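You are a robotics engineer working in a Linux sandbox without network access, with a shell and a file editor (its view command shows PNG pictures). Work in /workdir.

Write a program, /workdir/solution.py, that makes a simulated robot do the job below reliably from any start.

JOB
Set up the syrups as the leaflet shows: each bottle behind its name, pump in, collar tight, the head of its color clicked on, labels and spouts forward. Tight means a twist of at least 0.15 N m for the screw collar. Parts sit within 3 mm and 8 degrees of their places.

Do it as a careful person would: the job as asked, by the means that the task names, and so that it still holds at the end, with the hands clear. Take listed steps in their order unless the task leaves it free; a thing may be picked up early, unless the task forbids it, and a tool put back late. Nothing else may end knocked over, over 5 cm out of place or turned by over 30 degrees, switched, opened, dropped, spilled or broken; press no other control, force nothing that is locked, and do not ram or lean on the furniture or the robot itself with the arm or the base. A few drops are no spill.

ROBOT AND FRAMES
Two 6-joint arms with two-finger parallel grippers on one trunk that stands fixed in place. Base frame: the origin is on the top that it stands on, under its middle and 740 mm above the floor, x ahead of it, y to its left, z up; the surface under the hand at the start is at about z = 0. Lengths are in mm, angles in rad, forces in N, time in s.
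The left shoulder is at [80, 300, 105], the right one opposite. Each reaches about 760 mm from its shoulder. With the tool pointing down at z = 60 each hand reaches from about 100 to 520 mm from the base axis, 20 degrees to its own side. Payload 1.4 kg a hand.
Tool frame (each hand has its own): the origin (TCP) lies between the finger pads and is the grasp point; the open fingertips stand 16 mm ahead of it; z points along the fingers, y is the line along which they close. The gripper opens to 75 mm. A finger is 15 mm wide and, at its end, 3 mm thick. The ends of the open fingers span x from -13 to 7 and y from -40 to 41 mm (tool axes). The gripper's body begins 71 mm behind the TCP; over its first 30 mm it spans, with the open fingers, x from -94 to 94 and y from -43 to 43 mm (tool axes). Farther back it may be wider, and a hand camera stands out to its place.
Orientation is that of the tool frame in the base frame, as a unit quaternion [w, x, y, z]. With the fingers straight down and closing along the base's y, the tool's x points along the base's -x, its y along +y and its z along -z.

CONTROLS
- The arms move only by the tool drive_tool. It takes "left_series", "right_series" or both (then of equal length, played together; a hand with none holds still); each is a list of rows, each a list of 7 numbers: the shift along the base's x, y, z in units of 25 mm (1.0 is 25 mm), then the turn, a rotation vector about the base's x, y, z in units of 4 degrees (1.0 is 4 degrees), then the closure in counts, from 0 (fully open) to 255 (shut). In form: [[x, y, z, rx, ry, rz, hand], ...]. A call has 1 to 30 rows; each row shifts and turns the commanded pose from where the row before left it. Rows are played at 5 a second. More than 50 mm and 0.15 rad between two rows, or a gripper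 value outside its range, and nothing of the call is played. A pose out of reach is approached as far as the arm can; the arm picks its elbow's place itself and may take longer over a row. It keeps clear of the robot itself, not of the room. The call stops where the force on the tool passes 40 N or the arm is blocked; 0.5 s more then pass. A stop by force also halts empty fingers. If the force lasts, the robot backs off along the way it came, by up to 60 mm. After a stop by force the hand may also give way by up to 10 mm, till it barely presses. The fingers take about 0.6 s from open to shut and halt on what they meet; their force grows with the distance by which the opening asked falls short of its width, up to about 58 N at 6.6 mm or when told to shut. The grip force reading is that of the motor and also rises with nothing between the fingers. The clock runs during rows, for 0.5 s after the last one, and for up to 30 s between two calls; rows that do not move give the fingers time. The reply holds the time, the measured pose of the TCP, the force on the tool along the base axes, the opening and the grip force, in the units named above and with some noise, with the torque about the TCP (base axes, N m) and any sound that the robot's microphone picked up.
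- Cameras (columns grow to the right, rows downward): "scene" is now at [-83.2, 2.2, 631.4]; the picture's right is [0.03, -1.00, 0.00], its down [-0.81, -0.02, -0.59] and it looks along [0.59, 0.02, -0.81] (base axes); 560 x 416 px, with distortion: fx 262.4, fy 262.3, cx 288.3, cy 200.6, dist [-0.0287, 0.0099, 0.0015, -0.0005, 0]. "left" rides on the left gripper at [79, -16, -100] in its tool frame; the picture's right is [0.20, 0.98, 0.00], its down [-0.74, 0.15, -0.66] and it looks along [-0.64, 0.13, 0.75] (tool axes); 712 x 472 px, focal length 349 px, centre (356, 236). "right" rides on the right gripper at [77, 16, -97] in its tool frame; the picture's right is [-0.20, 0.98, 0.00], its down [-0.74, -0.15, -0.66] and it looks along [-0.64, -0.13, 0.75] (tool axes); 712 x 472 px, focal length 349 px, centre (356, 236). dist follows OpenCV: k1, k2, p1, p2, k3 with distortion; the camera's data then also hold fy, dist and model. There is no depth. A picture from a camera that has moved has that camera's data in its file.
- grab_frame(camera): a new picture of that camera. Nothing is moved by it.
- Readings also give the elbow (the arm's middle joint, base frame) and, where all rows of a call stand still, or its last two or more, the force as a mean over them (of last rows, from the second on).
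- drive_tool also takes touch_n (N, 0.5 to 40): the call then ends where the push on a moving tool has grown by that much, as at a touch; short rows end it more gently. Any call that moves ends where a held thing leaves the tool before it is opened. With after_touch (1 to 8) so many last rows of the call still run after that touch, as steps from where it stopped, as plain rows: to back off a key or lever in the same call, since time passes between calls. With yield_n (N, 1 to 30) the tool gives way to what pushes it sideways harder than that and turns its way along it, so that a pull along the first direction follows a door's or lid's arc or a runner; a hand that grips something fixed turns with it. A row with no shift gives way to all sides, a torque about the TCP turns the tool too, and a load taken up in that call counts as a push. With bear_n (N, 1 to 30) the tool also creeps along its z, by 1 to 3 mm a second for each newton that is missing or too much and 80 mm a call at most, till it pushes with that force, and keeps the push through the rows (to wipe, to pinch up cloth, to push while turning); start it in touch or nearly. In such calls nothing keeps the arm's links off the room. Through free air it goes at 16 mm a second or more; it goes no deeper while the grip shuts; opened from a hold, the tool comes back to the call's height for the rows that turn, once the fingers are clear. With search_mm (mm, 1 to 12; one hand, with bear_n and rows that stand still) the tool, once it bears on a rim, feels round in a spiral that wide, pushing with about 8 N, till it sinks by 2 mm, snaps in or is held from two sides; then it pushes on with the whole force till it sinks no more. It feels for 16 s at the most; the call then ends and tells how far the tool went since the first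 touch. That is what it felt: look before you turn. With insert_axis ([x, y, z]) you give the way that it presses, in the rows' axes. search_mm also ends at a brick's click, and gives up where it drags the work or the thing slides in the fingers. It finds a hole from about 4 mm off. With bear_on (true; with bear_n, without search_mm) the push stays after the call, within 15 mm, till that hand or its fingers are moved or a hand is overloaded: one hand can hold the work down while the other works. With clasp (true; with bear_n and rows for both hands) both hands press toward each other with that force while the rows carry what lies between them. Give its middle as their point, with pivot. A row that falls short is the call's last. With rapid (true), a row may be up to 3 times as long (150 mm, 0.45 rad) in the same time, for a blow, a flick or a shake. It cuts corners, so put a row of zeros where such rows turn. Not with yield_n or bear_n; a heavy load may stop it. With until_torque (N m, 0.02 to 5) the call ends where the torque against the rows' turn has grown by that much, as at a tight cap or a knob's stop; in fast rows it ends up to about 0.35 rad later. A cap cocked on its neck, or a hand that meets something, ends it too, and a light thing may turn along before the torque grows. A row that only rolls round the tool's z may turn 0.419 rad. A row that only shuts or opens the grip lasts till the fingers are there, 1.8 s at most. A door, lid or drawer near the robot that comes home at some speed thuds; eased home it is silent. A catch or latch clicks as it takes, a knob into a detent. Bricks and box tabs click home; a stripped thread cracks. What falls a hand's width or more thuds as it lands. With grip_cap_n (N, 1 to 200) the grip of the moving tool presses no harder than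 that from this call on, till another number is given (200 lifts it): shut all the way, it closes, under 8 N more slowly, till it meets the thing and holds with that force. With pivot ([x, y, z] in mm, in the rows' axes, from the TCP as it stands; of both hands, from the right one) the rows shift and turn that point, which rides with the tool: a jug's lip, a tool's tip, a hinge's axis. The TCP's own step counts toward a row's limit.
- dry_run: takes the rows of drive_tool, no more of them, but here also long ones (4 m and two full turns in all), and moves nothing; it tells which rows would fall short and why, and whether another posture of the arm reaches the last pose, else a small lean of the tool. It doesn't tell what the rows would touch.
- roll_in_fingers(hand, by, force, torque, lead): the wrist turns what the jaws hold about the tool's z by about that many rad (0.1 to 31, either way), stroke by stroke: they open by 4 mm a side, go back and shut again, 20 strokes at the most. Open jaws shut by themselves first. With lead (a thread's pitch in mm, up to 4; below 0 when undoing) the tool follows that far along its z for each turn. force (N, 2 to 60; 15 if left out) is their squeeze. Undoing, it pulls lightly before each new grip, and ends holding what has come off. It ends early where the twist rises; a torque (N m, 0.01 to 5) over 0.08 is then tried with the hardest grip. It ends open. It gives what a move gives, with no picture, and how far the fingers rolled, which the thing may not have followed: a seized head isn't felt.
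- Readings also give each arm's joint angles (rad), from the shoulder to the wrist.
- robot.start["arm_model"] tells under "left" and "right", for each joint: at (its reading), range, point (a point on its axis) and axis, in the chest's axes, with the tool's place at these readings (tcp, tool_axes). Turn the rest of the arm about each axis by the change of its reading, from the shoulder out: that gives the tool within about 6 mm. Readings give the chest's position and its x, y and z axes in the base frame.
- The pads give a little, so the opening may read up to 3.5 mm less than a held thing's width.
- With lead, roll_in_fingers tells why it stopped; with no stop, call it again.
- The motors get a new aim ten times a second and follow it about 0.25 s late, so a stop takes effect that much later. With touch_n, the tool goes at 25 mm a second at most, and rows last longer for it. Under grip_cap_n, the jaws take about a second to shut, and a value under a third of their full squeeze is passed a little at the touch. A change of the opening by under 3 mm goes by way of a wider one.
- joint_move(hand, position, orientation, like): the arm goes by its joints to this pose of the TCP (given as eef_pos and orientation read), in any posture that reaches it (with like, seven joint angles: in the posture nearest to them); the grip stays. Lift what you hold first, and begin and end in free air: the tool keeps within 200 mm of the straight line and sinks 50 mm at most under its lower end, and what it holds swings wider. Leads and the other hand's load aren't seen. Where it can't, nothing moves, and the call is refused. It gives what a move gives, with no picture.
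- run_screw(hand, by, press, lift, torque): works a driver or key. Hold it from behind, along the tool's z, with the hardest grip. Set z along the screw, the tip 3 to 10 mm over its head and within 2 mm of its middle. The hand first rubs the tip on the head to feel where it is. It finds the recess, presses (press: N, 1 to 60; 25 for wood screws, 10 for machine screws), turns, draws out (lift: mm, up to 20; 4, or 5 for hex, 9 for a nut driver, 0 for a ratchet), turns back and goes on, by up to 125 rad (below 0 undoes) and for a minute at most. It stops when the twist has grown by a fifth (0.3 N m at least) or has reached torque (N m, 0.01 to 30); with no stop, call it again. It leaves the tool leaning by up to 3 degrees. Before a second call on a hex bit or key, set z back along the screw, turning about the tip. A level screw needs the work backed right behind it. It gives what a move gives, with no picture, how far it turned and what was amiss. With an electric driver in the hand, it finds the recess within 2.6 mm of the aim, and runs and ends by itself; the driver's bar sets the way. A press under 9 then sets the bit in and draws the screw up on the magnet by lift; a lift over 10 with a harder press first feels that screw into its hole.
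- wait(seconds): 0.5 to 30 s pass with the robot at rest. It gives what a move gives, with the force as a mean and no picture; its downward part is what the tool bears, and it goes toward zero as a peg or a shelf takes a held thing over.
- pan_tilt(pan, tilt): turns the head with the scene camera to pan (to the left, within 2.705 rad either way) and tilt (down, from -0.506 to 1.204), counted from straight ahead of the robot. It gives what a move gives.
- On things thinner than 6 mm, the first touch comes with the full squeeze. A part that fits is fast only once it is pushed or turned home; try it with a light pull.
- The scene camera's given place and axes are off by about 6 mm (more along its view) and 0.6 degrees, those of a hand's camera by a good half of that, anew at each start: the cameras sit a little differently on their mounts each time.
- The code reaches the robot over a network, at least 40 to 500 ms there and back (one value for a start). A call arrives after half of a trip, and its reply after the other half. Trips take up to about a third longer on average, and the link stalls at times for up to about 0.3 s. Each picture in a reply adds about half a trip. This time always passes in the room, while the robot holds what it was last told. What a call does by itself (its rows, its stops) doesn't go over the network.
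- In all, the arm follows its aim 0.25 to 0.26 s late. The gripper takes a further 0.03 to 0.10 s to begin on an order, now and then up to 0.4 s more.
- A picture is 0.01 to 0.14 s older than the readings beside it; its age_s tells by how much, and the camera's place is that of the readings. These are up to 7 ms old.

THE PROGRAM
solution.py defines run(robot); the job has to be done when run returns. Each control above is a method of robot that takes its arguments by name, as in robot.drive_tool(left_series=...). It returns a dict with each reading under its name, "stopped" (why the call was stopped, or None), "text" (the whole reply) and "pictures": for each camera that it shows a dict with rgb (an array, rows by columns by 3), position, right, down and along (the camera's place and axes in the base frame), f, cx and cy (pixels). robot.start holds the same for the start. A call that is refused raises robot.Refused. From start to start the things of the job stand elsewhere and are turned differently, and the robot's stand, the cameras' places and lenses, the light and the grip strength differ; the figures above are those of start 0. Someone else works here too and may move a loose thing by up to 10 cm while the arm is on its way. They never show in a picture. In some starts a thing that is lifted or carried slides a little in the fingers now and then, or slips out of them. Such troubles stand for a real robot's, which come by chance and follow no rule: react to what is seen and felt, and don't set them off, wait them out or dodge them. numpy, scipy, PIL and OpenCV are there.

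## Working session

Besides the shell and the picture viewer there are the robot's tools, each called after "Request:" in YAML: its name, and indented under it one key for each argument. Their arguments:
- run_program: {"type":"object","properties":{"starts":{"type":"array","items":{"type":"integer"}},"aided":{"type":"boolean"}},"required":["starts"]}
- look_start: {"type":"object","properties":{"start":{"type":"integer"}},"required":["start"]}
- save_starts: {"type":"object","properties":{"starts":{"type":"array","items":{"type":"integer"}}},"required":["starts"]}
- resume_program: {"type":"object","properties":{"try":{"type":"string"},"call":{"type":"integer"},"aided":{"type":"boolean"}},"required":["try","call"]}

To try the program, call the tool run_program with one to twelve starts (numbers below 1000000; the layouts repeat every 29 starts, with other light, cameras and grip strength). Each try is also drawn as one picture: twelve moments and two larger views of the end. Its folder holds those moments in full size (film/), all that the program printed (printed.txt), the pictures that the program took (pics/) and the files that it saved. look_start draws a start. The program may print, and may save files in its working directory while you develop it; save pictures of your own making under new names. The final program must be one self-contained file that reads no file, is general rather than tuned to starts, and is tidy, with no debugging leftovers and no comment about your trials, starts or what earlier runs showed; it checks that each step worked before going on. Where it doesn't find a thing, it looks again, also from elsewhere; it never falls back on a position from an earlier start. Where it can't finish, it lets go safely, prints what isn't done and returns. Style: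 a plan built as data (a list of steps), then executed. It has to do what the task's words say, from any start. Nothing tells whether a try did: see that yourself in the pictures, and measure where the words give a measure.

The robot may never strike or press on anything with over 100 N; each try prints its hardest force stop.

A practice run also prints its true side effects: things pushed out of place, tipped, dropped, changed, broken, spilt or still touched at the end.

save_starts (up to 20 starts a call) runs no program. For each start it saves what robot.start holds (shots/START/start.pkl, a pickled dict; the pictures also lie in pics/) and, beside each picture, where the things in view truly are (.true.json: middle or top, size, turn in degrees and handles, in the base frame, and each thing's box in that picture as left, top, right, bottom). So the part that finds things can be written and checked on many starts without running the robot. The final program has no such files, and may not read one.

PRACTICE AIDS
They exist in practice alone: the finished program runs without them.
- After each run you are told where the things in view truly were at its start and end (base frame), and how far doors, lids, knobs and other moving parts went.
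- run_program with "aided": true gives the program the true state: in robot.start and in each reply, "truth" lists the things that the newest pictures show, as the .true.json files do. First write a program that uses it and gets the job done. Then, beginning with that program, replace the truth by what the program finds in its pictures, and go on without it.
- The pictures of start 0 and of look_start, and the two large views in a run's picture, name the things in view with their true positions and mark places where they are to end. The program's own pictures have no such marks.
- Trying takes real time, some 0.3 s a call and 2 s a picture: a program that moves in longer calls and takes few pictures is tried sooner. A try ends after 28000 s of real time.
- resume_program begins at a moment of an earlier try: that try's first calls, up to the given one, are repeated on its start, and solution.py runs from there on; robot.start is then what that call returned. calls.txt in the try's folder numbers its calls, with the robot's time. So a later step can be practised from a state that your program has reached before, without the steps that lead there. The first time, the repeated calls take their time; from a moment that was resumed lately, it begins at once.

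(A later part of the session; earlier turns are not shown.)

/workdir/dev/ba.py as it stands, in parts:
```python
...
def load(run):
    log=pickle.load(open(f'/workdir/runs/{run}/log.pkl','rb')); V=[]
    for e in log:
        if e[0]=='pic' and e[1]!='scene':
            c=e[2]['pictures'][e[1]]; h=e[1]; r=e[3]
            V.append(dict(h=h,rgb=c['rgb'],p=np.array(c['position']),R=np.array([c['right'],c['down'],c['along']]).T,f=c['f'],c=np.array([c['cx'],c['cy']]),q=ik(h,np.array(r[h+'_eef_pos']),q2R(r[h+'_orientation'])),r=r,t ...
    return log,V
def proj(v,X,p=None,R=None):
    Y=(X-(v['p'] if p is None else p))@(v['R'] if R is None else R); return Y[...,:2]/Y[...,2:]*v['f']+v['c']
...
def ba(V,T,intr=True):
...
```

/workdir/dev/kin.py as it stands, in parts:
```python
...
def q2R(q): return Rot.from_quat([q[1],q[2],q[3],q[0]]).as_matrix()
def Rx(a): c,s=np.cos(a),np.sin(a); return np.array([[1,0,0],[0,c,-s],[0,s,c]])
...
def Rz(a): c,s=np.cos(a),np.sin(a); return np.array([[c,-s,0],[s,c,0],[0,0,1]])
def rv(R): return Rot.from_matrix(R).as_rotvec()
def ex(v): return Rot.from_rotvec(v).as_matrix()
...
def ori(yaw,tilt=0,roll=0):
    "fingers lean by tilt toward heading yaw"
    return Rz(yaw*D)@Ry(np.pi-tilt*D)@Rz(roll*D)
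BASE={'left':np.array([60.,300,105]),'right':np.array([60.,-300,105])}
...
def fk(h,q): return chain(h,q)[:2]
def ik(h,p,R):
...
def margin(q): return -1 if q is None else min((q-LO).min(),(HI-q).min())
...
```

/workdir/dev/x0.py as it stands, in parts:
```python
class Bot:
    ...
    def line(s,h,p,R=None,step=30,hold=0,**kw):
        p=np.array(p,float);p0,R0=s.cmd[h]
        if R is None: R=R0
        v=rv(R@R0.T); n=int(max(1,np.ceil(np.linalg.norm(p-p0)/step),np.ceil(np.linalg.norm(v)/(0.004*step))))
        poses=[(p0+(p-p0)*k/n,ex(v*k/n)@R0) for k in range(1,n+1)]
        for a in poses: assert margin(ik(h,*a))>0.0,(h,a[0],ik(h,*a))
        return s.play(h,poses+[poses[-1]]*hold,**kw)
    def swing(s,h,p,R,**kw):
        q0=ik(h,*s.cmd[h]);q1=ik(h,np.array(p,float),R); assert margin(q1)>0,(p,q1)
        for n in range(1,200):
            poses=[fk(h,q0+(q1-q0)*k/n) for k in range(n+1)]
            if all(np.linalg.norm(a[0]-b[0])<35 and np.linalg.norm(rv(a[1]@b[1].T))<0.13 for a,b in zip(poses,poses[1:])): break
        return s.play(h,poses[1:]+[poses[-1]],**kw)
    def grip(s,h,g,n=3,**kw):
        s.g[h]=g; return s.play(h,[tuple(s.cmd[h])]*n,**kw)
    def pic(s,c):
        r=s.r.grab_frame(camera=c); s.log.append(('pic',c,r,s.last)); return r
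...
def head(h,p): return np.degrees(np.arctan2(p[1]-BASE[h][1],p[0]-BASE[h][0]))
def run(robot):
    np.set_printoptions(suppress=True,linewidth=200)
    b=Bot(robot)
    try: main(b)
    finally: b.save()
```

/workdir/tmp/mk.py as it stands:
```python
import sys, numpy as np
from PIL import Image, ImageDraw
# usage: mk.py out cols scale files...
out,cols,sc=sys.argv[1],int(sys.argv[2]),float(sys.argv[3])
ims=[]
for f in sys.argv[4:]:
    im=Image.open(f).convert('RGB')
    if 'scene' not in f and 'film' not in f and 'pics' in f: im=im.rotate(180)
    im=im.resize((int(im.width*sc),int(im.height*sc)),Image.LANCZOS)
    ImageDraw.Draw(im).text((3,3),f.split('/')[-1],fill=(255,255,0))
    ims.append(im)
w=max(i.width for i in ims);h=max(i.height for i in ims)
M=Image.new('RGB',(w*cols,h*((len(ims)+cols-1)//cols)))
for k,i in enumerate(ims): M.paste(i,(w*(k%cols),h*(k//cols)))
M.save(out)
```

```bash
cd /workdir; sed -i 's/^def run(robot):/import sys\ndef run(robot):\n    sys.stdout=open("out.txt","w",buffering=1)/' dev/x0.py
cat > dev/e2.py <<'E'
def main(b):
    rng=np.random.default_rng(1)
    for h in ('left','right'):
        p=b.cmd[h][0]
        b.line(h,[p[0],p[1],150],ori(0,6)); b.line(h,[p[0],p[1],240],ori(0,28))
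    b.swing('left',[150,560,240],ori(70,25))
    b.swing('right',[150,-560,240],ori(-70,25))
    b.pic('scene')
    for h,s in (('right',-1),('left',1)):
        b.swing(h,(300,50*s,260),ori(-s*30,30))
        c=b.log[0][1]['pictures'][h]; p0=np.array(b.log[0][1][h+'_eef_pos']);R0=q2R(b.log[0][1][h+'_orientation'])
        mp=R0.T@(c['position']-p0); ax=R0.T@(c['along']-0.3*c['down']); ax/=np.linalg.norm(ax)
        n=0
        while n<26:
            p=rng.uniform([180,-380,90],[450,380,360]); R=ori(rng.uniform(-70,70),rng.uniform(-10,70))@Rx(rng.uniform(-.6,.6))@Rz(rng.uniform(-.8,.8))
            if p[2]<235 and (abs(p[1])>80 or p[0]>380): continue
            if (n<12)!=(p[2]<235): continue
            q=ik(h,p,R)
            if margin(q)<0.03: continue
            cp=p+R@mp; d=np.array([520,30,60])-cp
            if d@(R@ax)/np.linalg.norm(d)<0.95: continue
            q0=ik(h,*b.cmd[h]); ok=True
            for t in np.linspace(0,1,12):
                pp,RR=fk(h,q0+(q-q0)*t)
                for u in ([0,45,16],[0,-45,16],[110,45,-90],[110,-45,-90],[-94,50,-71],[-94,-50,-71]):
                    w=pp+RR@u
                    if w[2]<60 or (w[2]<200 and abs(w[1])>165 and w[0]>250) or w[0]>500+0.25*w[2] or (w[0]<80 and abs(w[1])<100): ok=False
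            if not ok: continue
            b.swing(h,p,R); b.pic(h); n+=1
        b.swing(h,(300,250*s,280),ori(0,35))
        if h=='right':
            for p,y,t in (((430,-330,240),10,28),((440,-330,190),29,25),((460,-320,170),29,45),((440,-330,110),29,45),((400,-330,130),10,20),((380,-330,240),10,28)):
                b.line(h,p,ori(y,t)); b.pic(h)
        else:
            for p,y,t in (((380,330,240),0,25),((250,330,220),0,18),((280,380,130),15,15),((330,395,150),15,35),((330,395,90),15,45),((280,380,130),15,15),((250,380,240),15,25)):
                b.line(h,p,ori(y,t)); b.pic(h)
        b.swing(h,[150,560*s,240],ori(70*s,25))
    b.swing('right',(260,-150,260),ori(70,30))
    for g in (0,80,160,255):
        b.grip('right',g); b.pic('right')
    b.grip('right',0)
    b.swing('right',(260,-140,150),ori(80,35)); b.pic('right'); b.pic('scene')
    b.swing('left',(280,120,250),ori(-30,28))
    for p,y,t in (((290,110,80),0,0),((290,110,80),-45,0),((290,110,80),-90,0),((290,110,80),-135,0),((290,110,80),45,0),((290,110,80),70,0),((290,110,110),-20,50),((290,80,130),-70,70)):
        b.swing('left',p,ori(y,t)); b.pic('right'); b.pic('scene')
    b.swing('left',(290,110,80),ori(-90,0))
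    for g in (0,80,160,255):
        b.grip('left',g); b.pic('right'); b.pic('left')
E
cat dev/kin.py dev/x0.py dev/e2.py > solution.py
```

```text
(no output)
```

Request:
run_program:
  starts: [0]
  aided: true

```text
start 0: the program ran to its end; ended at 291 s after 194 calls; force stops 0; side effects: none; picture: runs/006_start0/film.png
truly, at the start (base frame, mm): lemon syrup bottle middle [402.0, 411.0, 78.0], turned -87.0 degrees; syrup pump middle [476.0, -253.0, 94.0], turned -61.0 degrees; raspberry syrup bottle middle [473.0, 334.0, 78.0], turned -112.0 degrees; syrup pump middle [501.0, -296.0, 94.0], turned -61.0 degrees; mint syrup bottle middle [447.0, 219.0, 78.0], turned -87.0 degrees; syrup pump middle [525.0, -340.0, 94.0], turned -61.0 degrees; lavender syrup bottle middle [332.0, 252.0, 78.0], turned 129.0 degrees; syrup pump middle [550.0, -383.0, 94.0], turned -61.0 degrees; screw collar middle [215.0, -112.0, 10.0], turned -125.0 degrees; pump head middle [160.0, 4.0, 12.0], turned -93.0 degrees; screw collar middle [429.0, -160.0, 10.0], turned -122.0 degrees; pump head middle [173.0, 114.0, 12.0], turned 135.0 degrees; screw collar middle [380.0, -304.0, 10.0], turned -56.0 degrees; pump head middle [205.0, -181.0, 12.0], turned 3.0 degrees; screw collar middle [313.0, -440.0, 10.0], turned -109.0 degrees; pump head middle [223.0, 26.0, 12.0], turned 6.0 degrees
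truly, at the end (base frame, mm): lemon syrup bottle middle [402.0, 411.0, 78.0], turned -87.0 degrees; raspberry syrup bottle middle [473.0, 334.0, 78.0], turned -112.0 degrees; mint syrup bottle middle [447.0, 219.0, 78.0], turned -87.0 degrees; lavender syrup bottle middle [332.0, 252.0, 78.0], turned 129.0 degrees; screw collar middle [215.0, -112.0, 10.0], turned -125.0 degrees; pump head middle [160.0, 4.0, 12.0], turned -93.0 degrees; screw collar middle [429.0, -160.0, 10.0], turned -122.0 degrees; pump head middle [173.0, 114.0, 12.0], turned 135.0 degrees; screw collar middle [380.0, -304.0, 10.0], turned -56.0 degrees; pump head middle [205.0, -181.0, 12.0], turned 3.0 degrees; screw collar middle [313.0, -440.0, 10.0], turned -109.0 degrees; pump head middle [223.0, 26.0, 12.0], turned 6.0 degrees; pump rack middle [325.0, 10.0, 22.0], turned -90.0 degrees; leaflet middle [594.0, 40.0, 133.0], turned -90.0 degrees; drying stand middle [513.0, -318.0, 68.0], turned -61.0 degrees
```

```bash
cd /workdir; R=$(ls -d runs/* | tail -1); echo $R; grep -v '\[\]$' $R/out.txt | cut -c1-400; tail -4 $R/out.txt;  ls $R/pics/*.png | xargs -n1 basename | tr '\n' ' '
```

```text
runs/006_start0
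183 left [290. 110.  80.] t 282.7 err [ 0.7 -1.4  0. ] [-0.5 -0.   0.3] F [-3.0, 4.2, -0.7] T [-0.09, -0.01, 0.08] w 75.2 0.0 []
186 left [290. 110.  80.] t 285.1 err [ 0.8 -1.3  0.1] [-0.5 -0.   0.3] F [-0.2, -0.7, 0.1] T [-0.08, 0.04, 0.04] w 51.1 0.1 []
189 left [290. 110.  80.] t 287.6 err [ 0.6 -1.7  0. ] [-0.5 -0.   0.2] F [-2.1, 3.6, -1.0] T [-0.07, 0.02, 0.0] w 28.1 0.1 []
192 left [290. 110.  80.] t 290.0 err [ 1.2 -1.3  0. ] [-0.5 -0.   0.1] F [-2.6, 2.1, -0.9] T [-0.12, 0.02, 0.02] w 0.0 44.6 []
000_left.png 000_right.png 000_scene.png 009_scene.png 013_right.png 016_right.png 018_right.png 020_right.png 023_right.png 025_right.png 027_right.png 030_right.png 032_right.png 035_right.png 037_right.png 040_right.png 042_right.png 045_right.png 047_right.png 050_right.png 052_right.png 055_right.png 057_right.png 060_right.png 062_right.png 065_right.png 067_right.png 070_right.png 073_right.png 076_right.png 079_right.png 082_right.png 084_right.png 086_right.png 089_right.png 091_right.png 096_left.png 098_left.png 101_left.png 103_left.png 105_left.png 108_left.png 110_left.png 112_left.png 115_left.png 117_left.png 119_left.png 122_left.png 124_left.png 126_left.png 129_left.png 131_left.png 133_left.png 136_left.png 138_left.png 140_left.png 143_left.png 145_left.png 147_left.png 149_left.png 152_left.png 154_left.png 157_left.png 159_left.png 162_left.png 164_left.png 166_left.png 168_left.png 170_left.png 175_right.png 177_right.png 179_right.png 182_right.png 185_right.png 186_scene.png 189_right.png 190_scene.png 192_right.png 193_scene.png 195_right.png 196_scene.png 198_right.png 199_scene.png 201_right.png 202_scene.png 204_right.png 205_scene.png 207_right.png 208_scene.png 210_right.png 211_scene.png 214_right.png 215_left.png 217_right.png 218_left.png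 220_right.png 221_left.png 223_right.png 224_left.png 
```

```bash
cd /workdir; P=runs/006_start0/pics; python3 tmp/mk.py tmp/a.png 2 1 $P/0{82,84,86}_right.png $P/1{57,64,66}_left.png; python3 tmp/mk.py tmp/b.png 3 0.66 $P/{189,192,195,198,201,204,207,210,223}_right.png; (python3 dev/ba.py 006_start0 > tmp/ba6.txt 2>&1 &)
```

```text
(no output)
```

View /workdir/tmp/a.png

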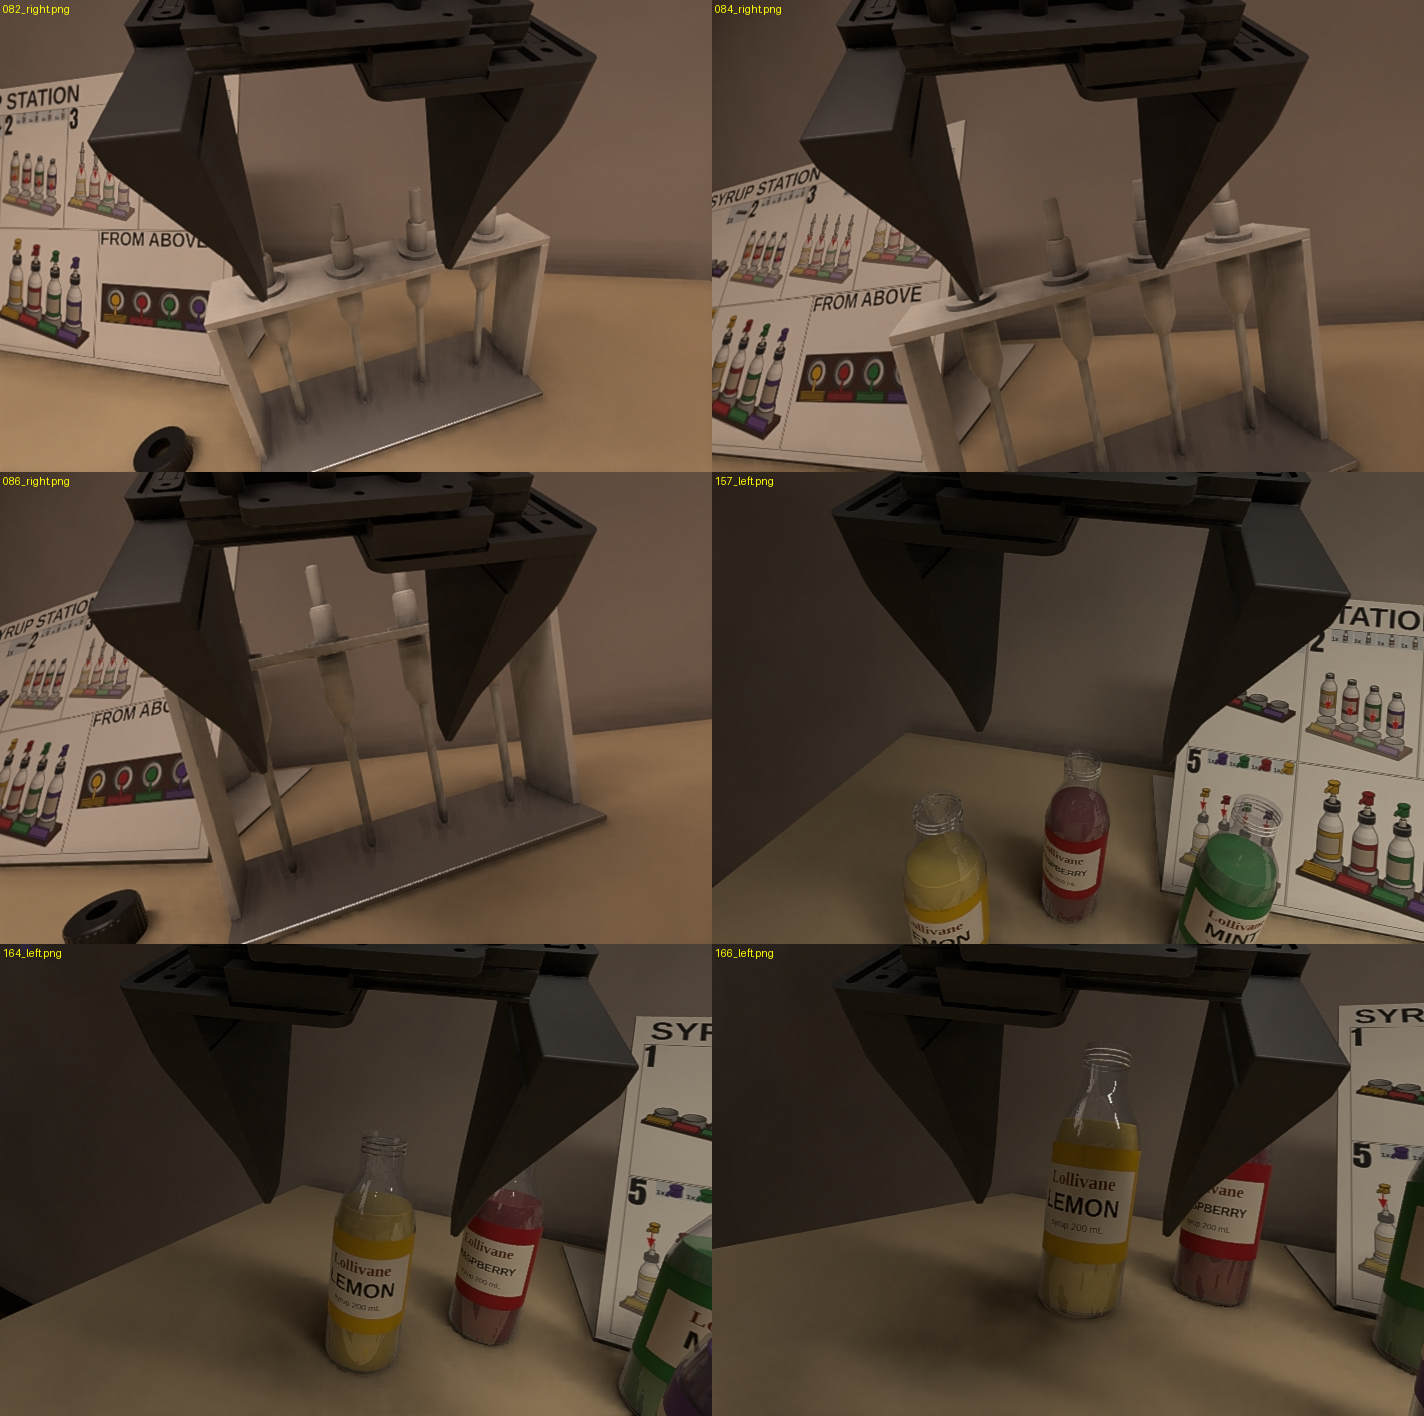

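View /workdir/tmp/b.png

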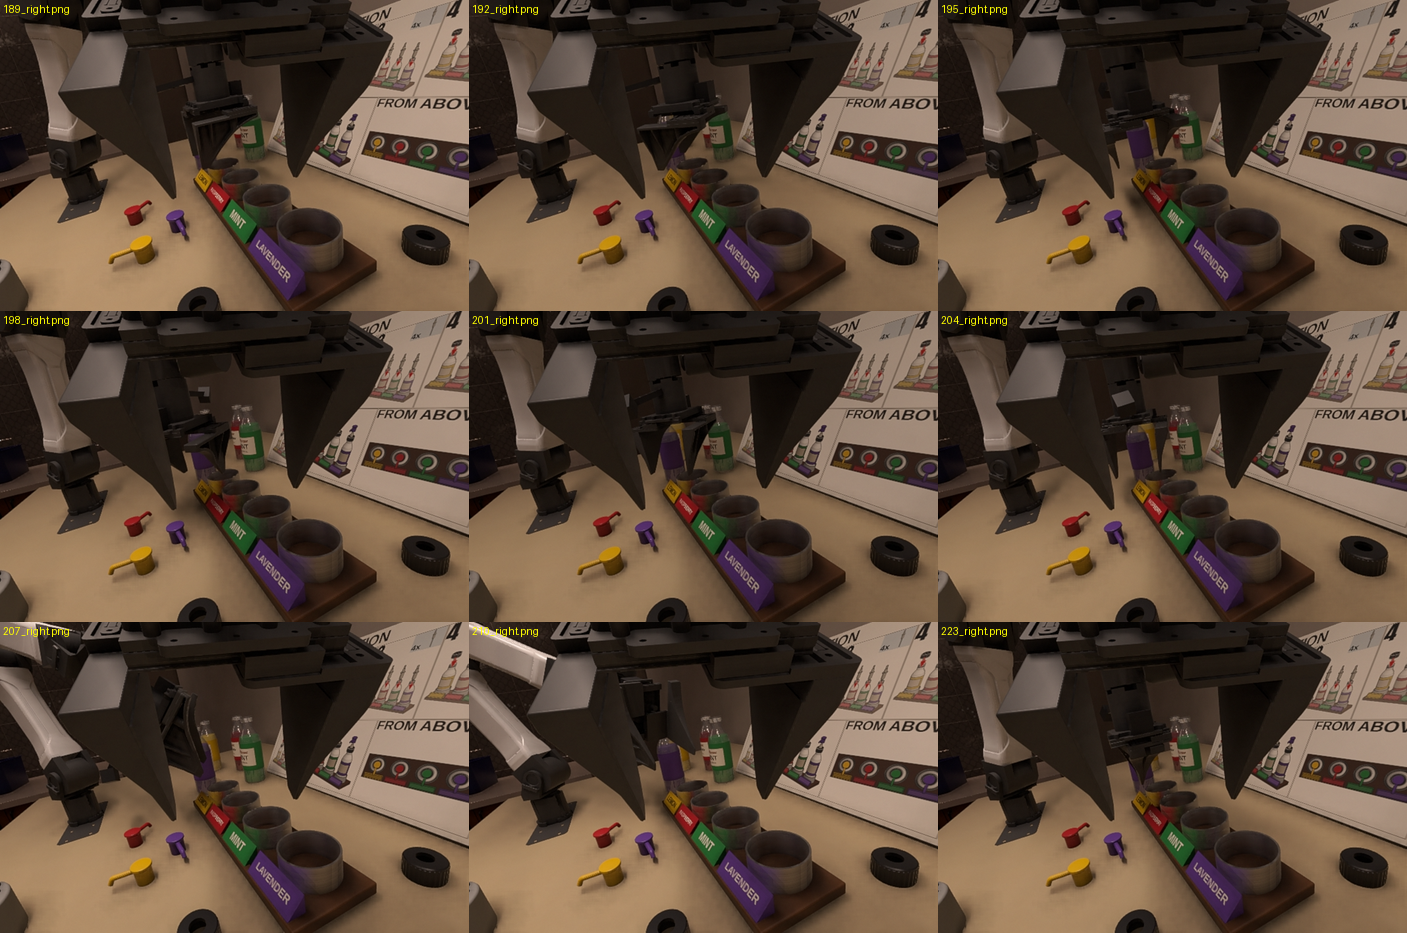

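```bash
cd /workdir; cat > tmp/t.py <<'E'
exec(open('/workdir/dev/ba.py').read().split("if __name__")[0])
log,V=load('006_start0')
off={'left':np.array([-1.07,.15,.08,1.41,-1.02,1.53])*D,'right':np.array([-.2,.09,.45,2.59,.97,3.47])*D}
W=[v for v in V if v['h']=='right'][-12:]
out=[]
for k,plane in ((0,'xz'),(2,'yz'),(4,'yz'),(6,'xz')):
    v=W[k]; p,R=fk('right',v['q']); mp=R.T@(v['p']-p);mR=R.T@v['R']
    p,R=fk('right',v['q']+off['right']); cp=p+R@mp;cR=R@mR
    q=ik('left',np.array(v['r']['left_eef_pos']),q2R(v['r']['left_orientation'])); p,R=fk('left',q+off['left'])
    im=(255*np.clip(v['rgb']/110.,0,1)**0.7).astype(np.uint8)[::-1,::-1]
    S=2.2;im=cv2.resize(im,None,fx=S,fy=S,interpolation=cv2.INTER_CUBIC)
    def P(u): return tuple(int(a) for a in (np.array([712,472])-proj(v,p+R@np.array(u,float),cp,cR))*S)
    for a in range(-100,121,20):
        for z in range(-160,21,20):
            u=[a,0,z] if plane=='xz' else [-44 if z<-50 else 0,a,z]
            cv2.circle(im,P(u),2,(255,0,0) if a==0 or z in(0,-100) else (255,255,0),-1)
    out.append(im[100:700,400:1100])
cv2.imwrite('tmp/a.png',np.vstack([np.hstack(out[:2]),np.hstack(out[2:])])[...,::-1])
E
python3 tmp/t.py
```

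```text
(no output)
```

View /workdir/tmp/a.png

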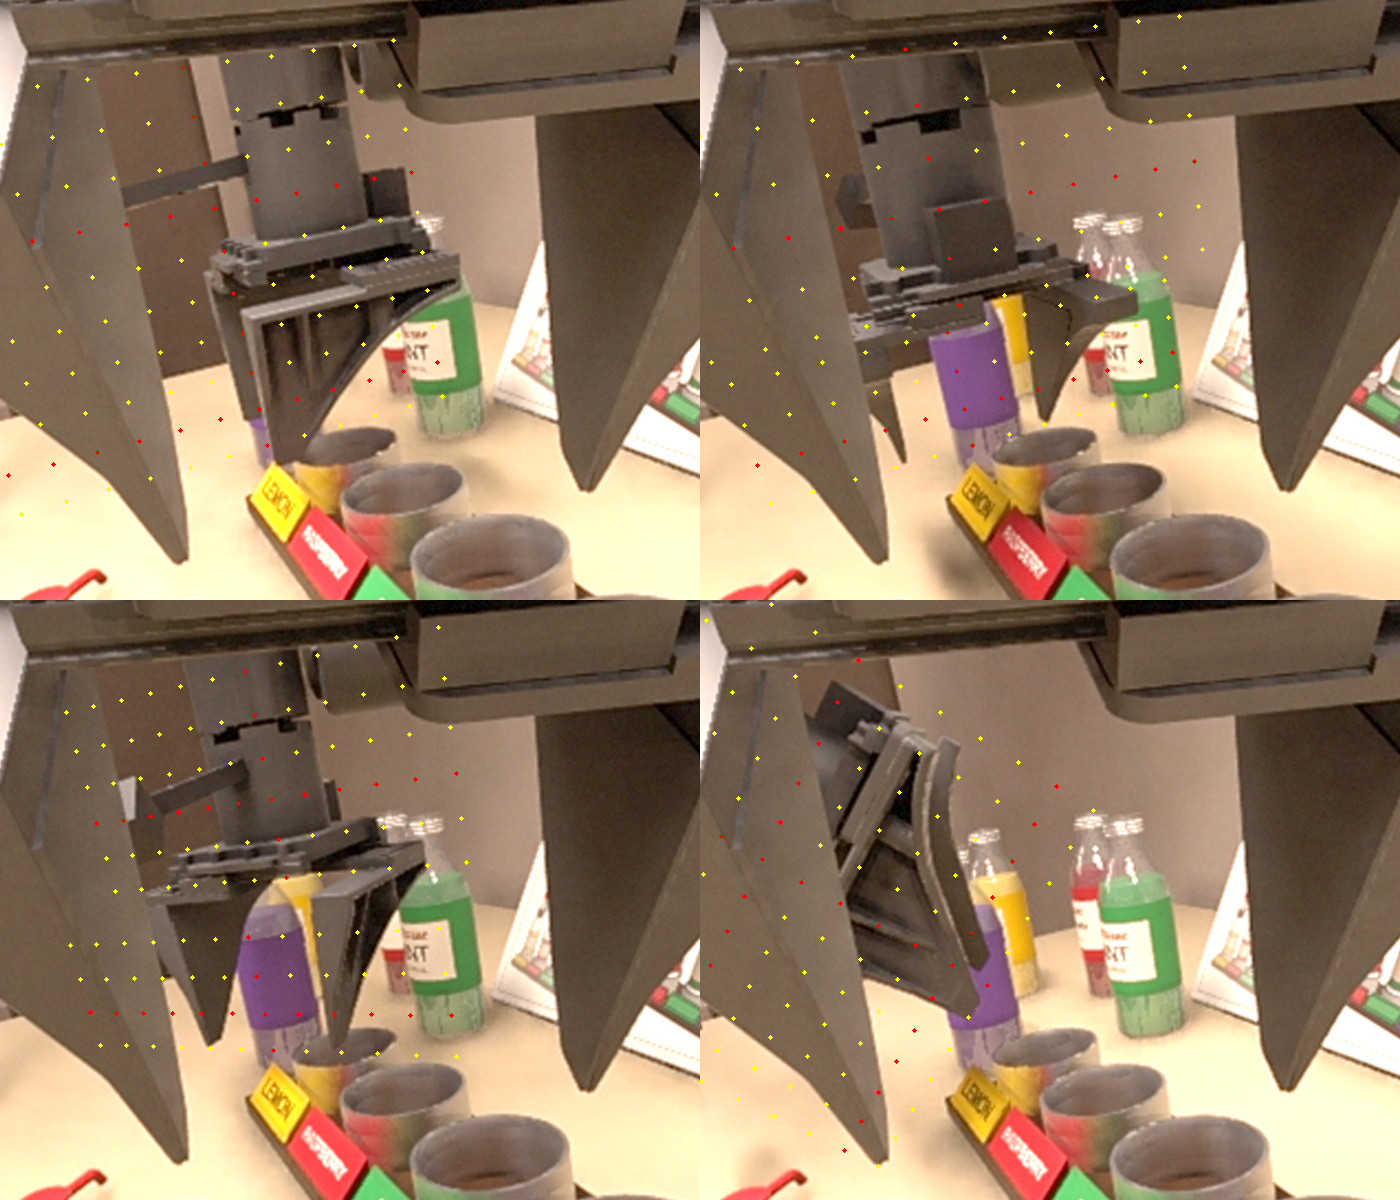

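```bash
cd /workdir; cat > tmp/t.py <<'E'
import cv2,numpy as np
P='runs/006_start0/pics/'
out=[]
for f in ('175_right','179_right','215_left','221_left'):
    im=cv2.imread(P+f+'.png'); im=(255*np.clip(im/130.,0,1)**0.7).astype(np.uint8)
    im=im[150:,60:660]; S=1.3; im=cv2.resize(im,None,fx=S,fy=S,interpolation=cv2.INTER_CUBIC)
    for x in range(100,660,50):
        for y in range(150,472,50): cv2.circle(im,(int((x-59.5)*S),int((y-149.5)*S)),1,(0,0,255),-1)
        cv2.putText(im,str(x),(int((x-70)*S),12),0,.4,(255,0,0))
    for y in range(200,472,50): cv2.putText(im,str(y),(0,int((y-147)*S)),0,.4,(255,0,0))
    out.append(im)
cv2.imwrite('tmp/a.png',np.vstack([np.hstack(out[:2]),np.hstack(out[2:])]))
E
python3 tmp/t.py; head -1 tmp/ba6.txt
```

```text
(no output)
```

View /workdir/tmp/a.png

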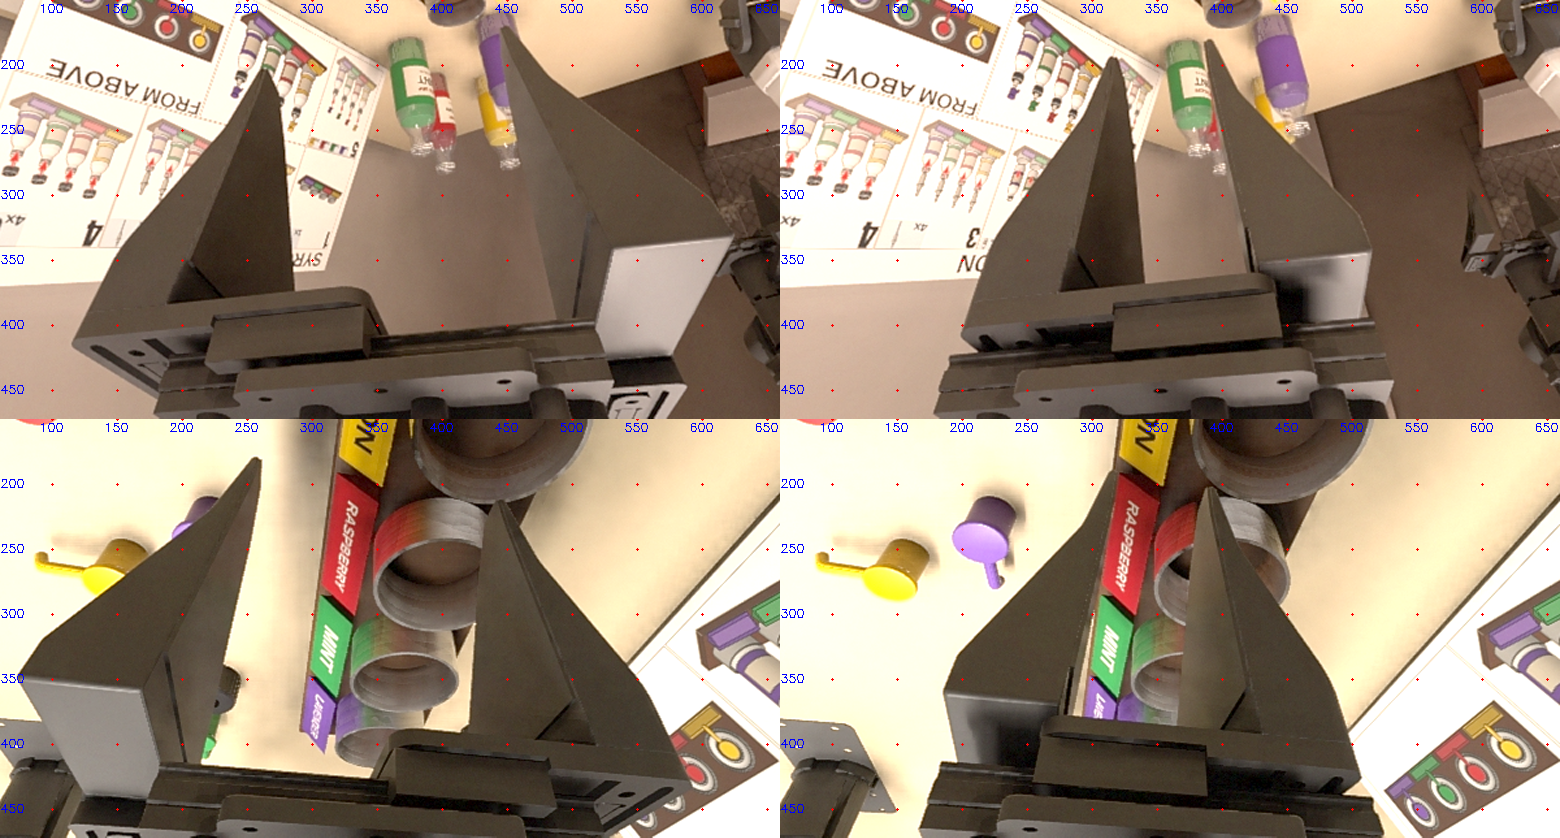

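```bash
cd /workdir; cat > tmp/t.py <<'E'
exec(open('/workdir/dev/ba.py').read().split("if __name__")[0])
M={'left':(np.array([78.55,-16.29,-99.54]),ex([-0.6003,-0.4876,1.303])),'right':(np.array([76.8,17.1,-97.3]),ex([-0.5158,-0.6322,1.6893]))}
def d(h,uv): return M[h][1]@np.array([(uv[0]-355.5)/349,(uv[1]-235.5)/349,1])
def tri(h,a,b,s):
    A=np.zeros((3,3));B=np.zeros(3)
    for uv,w in ((a,75),(b,28)):
        r=d(h,uv);r/=np.linalg.norm(r);m=np.eye(3)-np.outer(r,r);A+=m;B+=m@(M[h][0]-[0,s*w/2,0])
    return np.linalg.solve(A,B)
def inner(h,uv,y):
    r=d(h,uv); return M[h][0]+r*(y-M[h][0][1])/r[1]
for n,a,b in (('tip',(448,170),(390,180)),('kink',(483,208),(420,222)),('out',(607,303),(506,317)),('outb',(623,329),(515,343)),('inb',(530,341),(424,350))): print('R+',n,tri('right',a,b,1))
for n,a,b in (('tip',(265,203),(317,194)),('out',(152,340),(228,328)),('outb',(115,414),(200,402))): print('R-',n,tri('right',a,b,-1))
for n,a,b in (('tip',(257,179),(319,190)),('out',(92,320),(195,333)),('outb',(74,346),(186,358)),('inb',(169,355),(277,365))): print('L-',n,tri('left',a,b,-1))
for n,a,b in (('tip',(444,213),(391,203)),('outb',(592,430),(508,424))): print('L+',n,tri('left',a,b,1))
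for uv in ((446,172),(447,195),(462,280),(488,395),(470,215),(517,322)): print('R+ inner',uv,inner('right',uv,37.5))
for uv in ((267,203),(273,222),(280,300),(287,372),(262,206),(205,348),(190,382)): print('R- inner',uv,inner('right',uv,-37.5))
E
python3 tmp/t.py; head -1 tmp/ba6.txt
```

```text
R+ tip [-1.57  1.48 25.86]
R+ kink [-8.71 10.25  6.04]
R+ out [ -1.37  25.14 -45.04]
R+ outb [ -1.54  24.93 -52.16]
R+ inb [  1.42   3.88 -53.75]
R- tip [-2.7  -2.04 26.79]
R- out [  2.18 -20.5  -41.15]
R- outb [ -1.42 -24.17 -59.7 ]
L- tip [ 2.23 -0.7  13.36]
L- out [ -2.09 -25.67 -50.54]
L- outb [ -0.98 -25.13 -57.88]
L- inb [  1.48  -4.62 -58.82]
L+ tip [-2.27  1.69 19.12]
L+ outb [ -3.7   25.41 -64.93]
R+ inner (446, 172) [ 0.11 37.5  21.99]
R+ inner (447, 195) [-10.88  37.5   21.87]
R+ inner (462, 280) [-34.14  37.5   -4.29]
R+ inner (488, 395) [-50.43  37.5  -42.73]
R+ inner (470, 215) [  8.1   37.5  -15.61]
R+ inner (517, 322) [ 10.46  37.5  -54.69]
R- inner (267, 203) [ -1.17 -37.5   24.16]
R- inner (273, 222) [ -9.68 -37.5   21.59]
R- inner (280, 300) [-31.09 -37.5   -4.56]
R- inner (287, 372) [-49.97 -37.5  -26.68]
R- inner (262, 206) [  1.47 -37.5   18.47]
R- inner (205, 348) [  5.   -37.5  -48.26]
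R- inner (190, 382) [  5.97 -37.5  -57.77]
```

```bash
cd /workdir; for i in $(seq 100); do [ -f tmp/ba_006_start0.pkl ] && break; sleep 5; done; sleep 2; head -1 tmp/ba6.txt; awk '{printf "%s%s ",$1,$2}' tmp/ba6.txt
```

```text
pts 1229 obs 9918 median 0.2407321755834736 K [[0.027, -0.317, -0.554, 0.0], [0.062, -0.406, -0.423, 0.0]] f {np.float64(349.0)}
pts1229 r166 r121 r121 r85 r153 r115 r137 r104 r122 r150 r80 r133 r73 r92 r127 r32 r115 r87 r85 r86 r93 r157 r106 r151 r40 r100 r52 r68 r60 r45 r24 r52 l98 l95 l131 l106 l115 l76 l127 l113 l132 l146 l119 l119 l104 l56 l148 l116 l76 l82 l124 l90 l82 l78 l102 l104 l131 l77 l47 l29 l19 l34 l31 l24 l38 r128 r132 r107 r113 r134 r136 r137 r139 r143 r132 r166 r156 r136 r140 l17 r130 l16 r135 l17 r129 l10 
```

```bash
cd /workdir; cat > dev/fitm2.py <<'E'
src=open('/workdir/dev/fitm.py').read()
exec(src.split("    for name,use in")[0])
V=[v for v in V[:66] if v['n']>=60]
for name,use,t0 in [('off',[0,0,0,0],1),('sag',[1,0,0,0],1),('sag+dir',[1,1,0,0],1),('sag+gplay.02',[1,0,1,0],.02),('sag+gplay.1',[1,0,1,0],.1),('all.02',[1,1,1,0],.02),('all.1',[1,1,1,0],.1),('all+base',[1,1,1,1],.05)]:
    sig=np.concatenate([np.tile(np.concatenate([np.full(6,3),np.array([4,4,4,.4,.4,.4]),np.array([0,.3,.3,1,1,1])*use[0],np.full(6,.3*use[1]),np.full(6,.3*use[2]),np.array([5,5,5,2,2,2])*use[3]]),2),[30,30,30,5,5,5,5]])
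    def res(z,full=False):
        x=z*sig;g=x[-7:];o=[];G=ex(g[3:6]*D);c=np.array([300,0,200])
        for v in V:
            a=x[36:72] if v['h']=='right' else x[:36]; s=np.tanh(v['tau']/t0)
            p,R=fk(v['h'],v['q']+(a[:6]+a[12:18]*v['tau']+a[18:24]*v['dir']*(1-abs(s))+a[24:30]*s)*D)
            p=p+R@(v['mp']+a[6:9]);R=R@ex(a[9:12]*D)@v['mR']
            B=ex(a[33:36]*D);p=B@(p-BASE[v['h']])+BASE[v['h']]+a[30:33];R=B@R
            o.append(np.r_[(G@(v['pt']-c)*(1+g[6]/100)+c+g[:3]-p)/0.5,rv(G@v['Rt']@R.T)/D/0.08])
        return np.array(o) if full else np.r_[np.ravel(o),z]
    s=least_squares(res,np.zeros(len(sig)),max_nfev=6,x_scale=3,loss='soft_l1',f_scale=2);x=s.x*sig;o=res(s.x,True)*[.5,.5,.5,.08,.08,.08]
    print(name,'rms',np.sqrt((o**2).mean(0)),'gauge',x[-7:],s.cost)
    if name in('sag','all.02','all.1'):
        for a in (x[:36],x[36:72]): print('    off',a[:6],'mount',a[6:12],'sag',a[12:18],'dir',a[18:24],'gplay',a[24:30])
print(np.min([v['tau'] for v in V],0),np.max([v['tau'] for v in V],0))
E
time python3 dev/fitm2.py 006_start0
```

```text
left mount [ 78.46 -16.29 -99.08] [1.32 0.63 1.46] [0.16 0.61 0.23]
right mount [ 76.22  16.56 -96.78] [1.02 0.99 0.87] [0.17 0.37 0.31]
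off rms [1.85 3.29 1.98 0.35 0.45 0.23] gauge [-1.27 -0.63 -5.42 -0.02  1.53 -0.71  0.27] 1425.1559650479314
sag rms [1.52 2.4  1.84 0.22 0.19 0.18] gauge [-4.31 -1.72 -5.5  -0.29  1.38 -1.32  0.23] 904.8312928790194
    off [-0.48 -0.04  1.13  0.14 -0.81  1.79] mount [ 1.25  0.21  0.25 -0.03  0.02  0.02] sag [-0.    0.02  0.07  0.01  0.06  0.  ] dir [-0.  0. -0. -0.  0.  0.] gplay [ 0.  0. -0. -0. -0.  0.]
    off [-0.2   0.39  0.6   1.98  0.9   3.26] mount [ 0.63  0.46 -0.69 -0.01 -0.05  0.05] sag [ 0.   -0.02  0.03  0.18 -0.   -0.01] dir [ 0.  0.  0. -0. -0.  0.] gplay [ 0. -0.  0. -0. -0.  0.]
sag+dir rms [1.49 2.39 1.84 0.22 0.19 0.18] gauge [-4.28 -1.67 -5.49 -0.29  1.38 -1.32  0.23] 895.0780542238938
sag+gplay.02 rms [1.52 2.4  1.83 0.22 0.19 0.18] gauge [-4.33 -1.67 -5.57 -0.29  1.4  -1.32  0.24] 909.4240410432897
sag+gplay.1 rms [1.52 2.4  1.83 0.22 0.19 0.18] gauge [-4.33 -1.68 -5.59 -0.29  1.4  -1.32  0.23] 912.1169757290072
all.02 rms [1.49 2.39 1.83 0.22 0.19 0.17] gauge [-4.3  -1.63 -5.56 -0.29  1.4  -1.32  0.23] 902.0356641234375
    off [-0.46 -0.04  1.12  0.15 -0.81  1.8 ] mount [ 1.24  0.21  0.25 -0.03  0.02  0.02] sag [0.   0.02 0.07 0.01 0.06 0.  ] dir [-0.  0. -0. -0. -0. -0.] gplay [-0.    0.01  0.01  0.    0.03 -0.  ]
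    off [-0.2   0.4   0.59  1.95  0.88  3.26] mount [ 0.62  0.45 -0.7  -0.01 -0.05  0.05] sag [-0.   -0.02  0.03  0.18  0.   -0.01] dir [-0.03  0.   -0.   -0.   -0.   -0.  ] gplay [ 0.    0.    0.01  0.02 -0.   -0.02]
all.1 rms [1.49 2.39 1.83 0.22 0.19 0.18] gauge [-4.31 -1.64 -5.58 -0.29  1.4  -1.32  0.23] 903.6658899465456
    off [-0.46 -0.04  1.12  0.15 -0.81  1.8 ] mount [ 1.24  0.21  0.25 -0.03  0.02  0.02] sag [-0.    0.02  0.07  0.01  0.06  0.  ] dir [-0.    0.   -0.   -0.   -0.01 -0.  ] gplay [-0.    0.01  0.01  0.    0.02  0.  ]
    off [-0.2   0.4   0.59  1.95  0.89  3.26] mount [ 0.63  0.45 -0.7  -0.01 -0.05  0.05] sag [ 0.   -0.02  0.03  0.18 -0.   -0.01] dir [-0.03 -0.   -0.   -0.   -0.   -0.01] gplay [-0.    0.    0.01  0.02  0.   -0.01]
all+base rms [1.88 3.23 1.9  0.26 0.54 0.23] gauge [-2.22 -0.92 -5.31  0.02  1.6  -0.51  0.21] 1456.9635552278826
[ 0.   -1.33  4.48  0.03 -0.36 -0.06] [0.   9.3  6.18 1.12 0.33 0.07]
real	0m38.782s
user	0m37.298s
sys	0m0.436s
```

```bash
cd /workdir; python3 - <<'E'
s=open('dev/fitm2.py').read()
s=s.replace("V=[v for v in V[:66] if v['n']>=60]","""V=[v for v in V[:66] if v['n']>=60]
st=log[0][1]
for v in V:
    h=v['h'];c=st['pictures'][h];R=q2R(st[h+'_orientation']);mp=R.T@(c['position']-st[h+'_eef_pos']);mR=R.T@np.array([c['right'],c['down'],c['along']]).T
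    v['mp'],v['mR']=mp,mR; R=Rot.from_matrix(v['R']@mR.T).as_matrix(); v['q']=ik(h,v['p']-R@mp,R)
    v['mv']=(v['q']-ik(h,np.array(v['r'][h+'_eef_pos']),q2R(v['r'][h+'_orientation'])))/D
class S: pass
def gn(f,z):
    for it in range(6):
        r=f(z)
        if it<3: J=np.array([(f(z+1e-4*e)-r)/1e-4 for e in np.eye(len(z))]).T
        w=np.ones(len(r)); 
        if it>1: w[:-len(z)]=1/np.sqrt(1+(r[:-len(z)]/2)**2)
        z=z-np.linalg.lstsq(J*w[:,None],r*w)[0]
    s=S();s.x=z;s.cost=((f(z)*w)**2).sum();return s
""").replace("least_squares(res,np.zeros(len(sig)),max_nfev=6,x_scale=3,loss='soft_l1',f_scale=2)","gn(res,np.zeros(len(sig)))")
s+="\nfor v,e in list(zip(V,o))[:22]: print(v['h'][0],v['n'],v['mv'],(v['q']-v['qc'])/D,e)\n"
open('dev/fitm2.py','w').write(s)
E
time python3 dev/fitm2.py 006_start0
```

```text
left mount [ 78.46 -16.29 -99.08] [1.32 0.63 1.46] [0.16 0.61 0.23]
right mount [ 76.22  16.56 -96.78] [1.02 0.99 0.87] [0.17 0.37 0.31]
off rms [0.51 0.54 0.51 0.11 0.13 0.16] gauge [-10.85  -3.12  -1.43  -0.11   1.44  -1.7    2.13] 277.9015745215089
sag rms [0.5  0.5  0.51 0.09 0.09 0.12] gauge [-11.46  -3.14  -2.54  -0.13   1.65  -1.67   2.2 ] 232.89136735501833
    off [-0.98  0.37 -0.88  1.38 -0.87  1.59] mount [ 6.57  0.39 -4.67 -0.02  0.07  0.  ] sag [-0.    0.02  0.14  0.16  0.52  0.21] dir [-0.  0.  0.  0.  0. -0.] gplay [ 0. -0. -0.  0.  0. -0.]
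    off [-0.4   0.14  0.18  2.4   0.82  3.45] mount [ 6.74  1.67 -9.62 -0.03 -0.34  0.05] sag [0.   0.01 0.09 0.18 1.02 0.27] dir [-0. -0. -0.  0. -0. -0.] gplay [-0. -0.  0.  0.  0.  0.]
sag+dir rms [0.42 0.42 0.53 0.08 0.09 0.09] gauge [-11.34  -3.14  -2.93  -0.12   1.71  -1.64   2.18] 190.0817297022565
sag+gplay.02 rms [0.51 0.5  0.5  0.07 0.08 0.12] gauge [-11.46  -3.17  -2.77  -0.15   1.66  -1.67   2.21] 225.09061778445226
sag+gplay.1 rms [0.49 0.49 0.5  0.07 0.08 0.12] gauge [-11.42  -3.18  -2.87  -0.15   1.66  -1.67   2.22] 221.32728355065098
all.02 rms [0.42 0.42 0.5  0.08 0.08 0.1 ] gauge [-11.33  -3.15  -3.03  -0.14   1.7   -1.65   2.19] 200.4029948613136
    off [-0.96  0.27 -0.49  1.16 -0.84  1.59] mount [ 6.55  0.43 -4.61 -0.02  0.07 -0.  ] sag [0.   0.02 0.08 0.21 0.4  0.12] dir [-0.02 -0.09  0.   -0.11 -0.08 -0.11] gplay [ 0.    0.15 -0.    0.12  0.05 -0.  ]
    off [-0.41  0.17  0.22  2.34  0.79  3.46] mount [ 6.76  1.48 -9.34 -0.04 -0.32  0.05] sag [ 0.    0.01  0.08  0.21  0.66 -0.14] dir [-0.09  0.   -0.    0.   -0.27 -0.04] gplay [0.   0.   0.   0.02 0.1  0.04]
all.1 rms [0.39 0.42 0.51 0.06 0.07 0.09] gauge [-11.28  -3.19  -3.26  -0.15   1.72  -1.64   2.21] 182.21342512066852
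    off [-0.95  0.15 -0.42  1.15 -0.82  1.59] mount [ 6.57  0.41 -4.66 -0.02  0.08  0.  ] sag [-0.    0.02  0.08  0.18  0.38 -0.04] dir [-0.03 -0.42 -0.   -0.09 -0.07 -0.09] gplay [-0.    0.29 -0.    0.09  0.05 -0.03]
    off [-0.42  0.16  0.25  2.31  0.79  3.43] mount [ 6.79  1.47 -9.4  -0.05 -0.31  0.05] sag [ 0.    0.02  0.08  0.26  0.45 -0.06] dir [-0.1   0.   -0.    0.05 -0.16 -0.08] gplay [ 0.    0.    0.   -0.02  0.16  0.02]
all+base rms [0.4  0.39 0.42 0.06 0.07 0.09] gauge [-10.65  -2.68  -3.81  -0.18   1.73  -1.59   2.38] 169.4730868480267
[ 0.   -1.33  4.48  0.03 -0.36 -0.06] [0.   9.3  6.18 1.12 0.33 0.07]
r 166 [-0.08  0.01  0.24 -0.25 -0.27  0.49] [ 0.12  0.32  0.05  0.35 -0.5  -0.34] [-0.2  -0.17 -0.47 -0.02 -0.05 -0.01]
r 121 [-0.1   0.02  0.02 -0.21  0.08  0.08] [-0.1  -0.45  0.42 -0.02 -0.89  0.29] [-0.23 -0.36 -0.15  0.08 -0.15  0.12]
r 121 [-0.06 -0.1   0.22  0.17 -0.36 -0.01] [-0.01 -0.5   0.69 -0.92  0.58 -0.27] [ 0.34 -0.19  0.36 -0.04 -0.   -0.04]
r 85 [-0.14 -0.02  0.01 -0.44 -0.08 -0.22] [ 0.17 -0.06 -0.07  1.03 -0.66  0.93] [-0.01 -0.02 -0.09 -0.03  0.04  0.2 ]
r 153 [-0.18  0.11 -0.37  0.21  0.03 -0.34] [-0.15  0.17 -0.48 -0.35  0.48  0.18] [ 0.36  0.1  -0.58 -0.12 -0.08 -0.17]
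r 115 [-0.11  0.21 -0.38  0.09  0.08 -0.07] [ 0.35 -0.18  0.07  0.7   0.89  0.85] [-0.15  0.02  0.1  -0.04  0.06  0.05]
r 137 [-0.1   0.29 -0.45  0.39 -0.12 -0.01] [ 0.03  0.47 -0.3  -0.57  0.58 -0.35] [ 0.22  0.39 -0.42 -0.07 -0.02 -0.04]
r 104 [-0.15 -0.06  0.16 -0.28 -0.15  0.11] [-0.33  0.18  0.13  0.12 -1.06 -0.88] [ 0.04  0.08  0.39 -0.04  0.02 -0.05]
r 122 [-0.11  0.36 -0.54  0.54 -0.36 -0.21] [-0.03  0.02 -0.2  -0.62  0.44  0.56] [ 0.07  0.14  0.08 -0.   -0.03 -0.01]
r 150 [-0.22  0.05  0.14 -0.59 -0.31 -0.  ] [-0.01  0.35  0.33 -0.15 -0.62 -0.53] [ 0.23 -0.19  0.22  0.11  0.03  0.02]
r 80 [-0.05  0.25 -0.23  0.38 -0.14 -0.34] [-0.05 -0.36  0.77 -1.09  0.36  0.66] [ 0.18 -0.39 -0.06  0.06 -0.06 -0.16]
r 133 [ 0.08  0.17 -0.03 -0.22 -0.08  0.04] [-0.06  0.27 -0.09  0.76  0.22 -0.64] [-0.08  0.69  0.51 -0.05  0.01 -0.02]
r 73 [ 0.09  0.63 -1.    0.4   0.29 -0.27] [-0.14  0.68 -1.21 -0.26 -0.54  0.48] [ 0.31 -0.34 -0.28  0.02 -0.02 -0.1 ]
r 92 [-0.12  0.    0.22 -0.12 -0.25  0.24] [-0.48 -0.01  0.42 -0.93 -0.21 -0.66] [-0.73  0.41  0.27 -0.01 -0.03 -0.04]
r 127 [-0.31  0.25 -0.38 -0.01  0.08 -0.35] [-0.37  0.05 -0.22  0.28 -0.86  0.12] [ 0.14 -0.23  0.56  0.01  0.14  0.06]
r 115 [ 0.06 -0.07  0.2  -0.3   0.15  0.22] [-0.26  0.47 -0.2  -0.65 -0.44 -0.56] [ 0.19 -0.06  0.25  0.02 -0.01  0.09]
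r 87 [-0.02  0.05  0.16 -0.1  -0.03  0.26] [ 0.01 -0.44  0.92 -1.   -0.41 -0.59] [-0.24 -0.49  0.17  0.11  0.02  0.06]
r 85 [ 0.32  0.27 -0.18 -0.27  0.11  0.01] [0.12 0.08 0.1  0.13 0.68 0.98] [ 0.49 -0.29  0.08  0.02  0.03 -0.03]
r 86 [ 0.15  0.32 -0.3   0.09 -0.03  0.28] [-0.09  0.49 -0.41 -0.58  0.46 -0.71] [ 0.08  0.14 -1.09  0.1  -0.19 -0.04]
r 93 [ 0.28  0.26 -0.34 -0.27  0.48  0.25] [ 0.04  0.28 -0.2   0.34 -0.34  0.83] [-0.48 -0.08 -0.49  0.08 -0.01 -0.09]
r 157 [-0.03 -0.06  0.17 -0.02 -0.    0.28] [-0.25 -0.21  0.3  -0.72 -0.77 -0.97] [-1.28 -0.13 -0.4   0.04 -0.04  0.16]
r 106 [-0.04  0.27 -0.6   0.05  0.15 -0.3 ] [-0.23  0.27 -0.23  0.11 -0.78  0.16] [ 0.04  0.85 -0.56 -0.07  0.08  0.  ]
real	0m27.674s
user	0m27.839s
sys	0m0.253s
```

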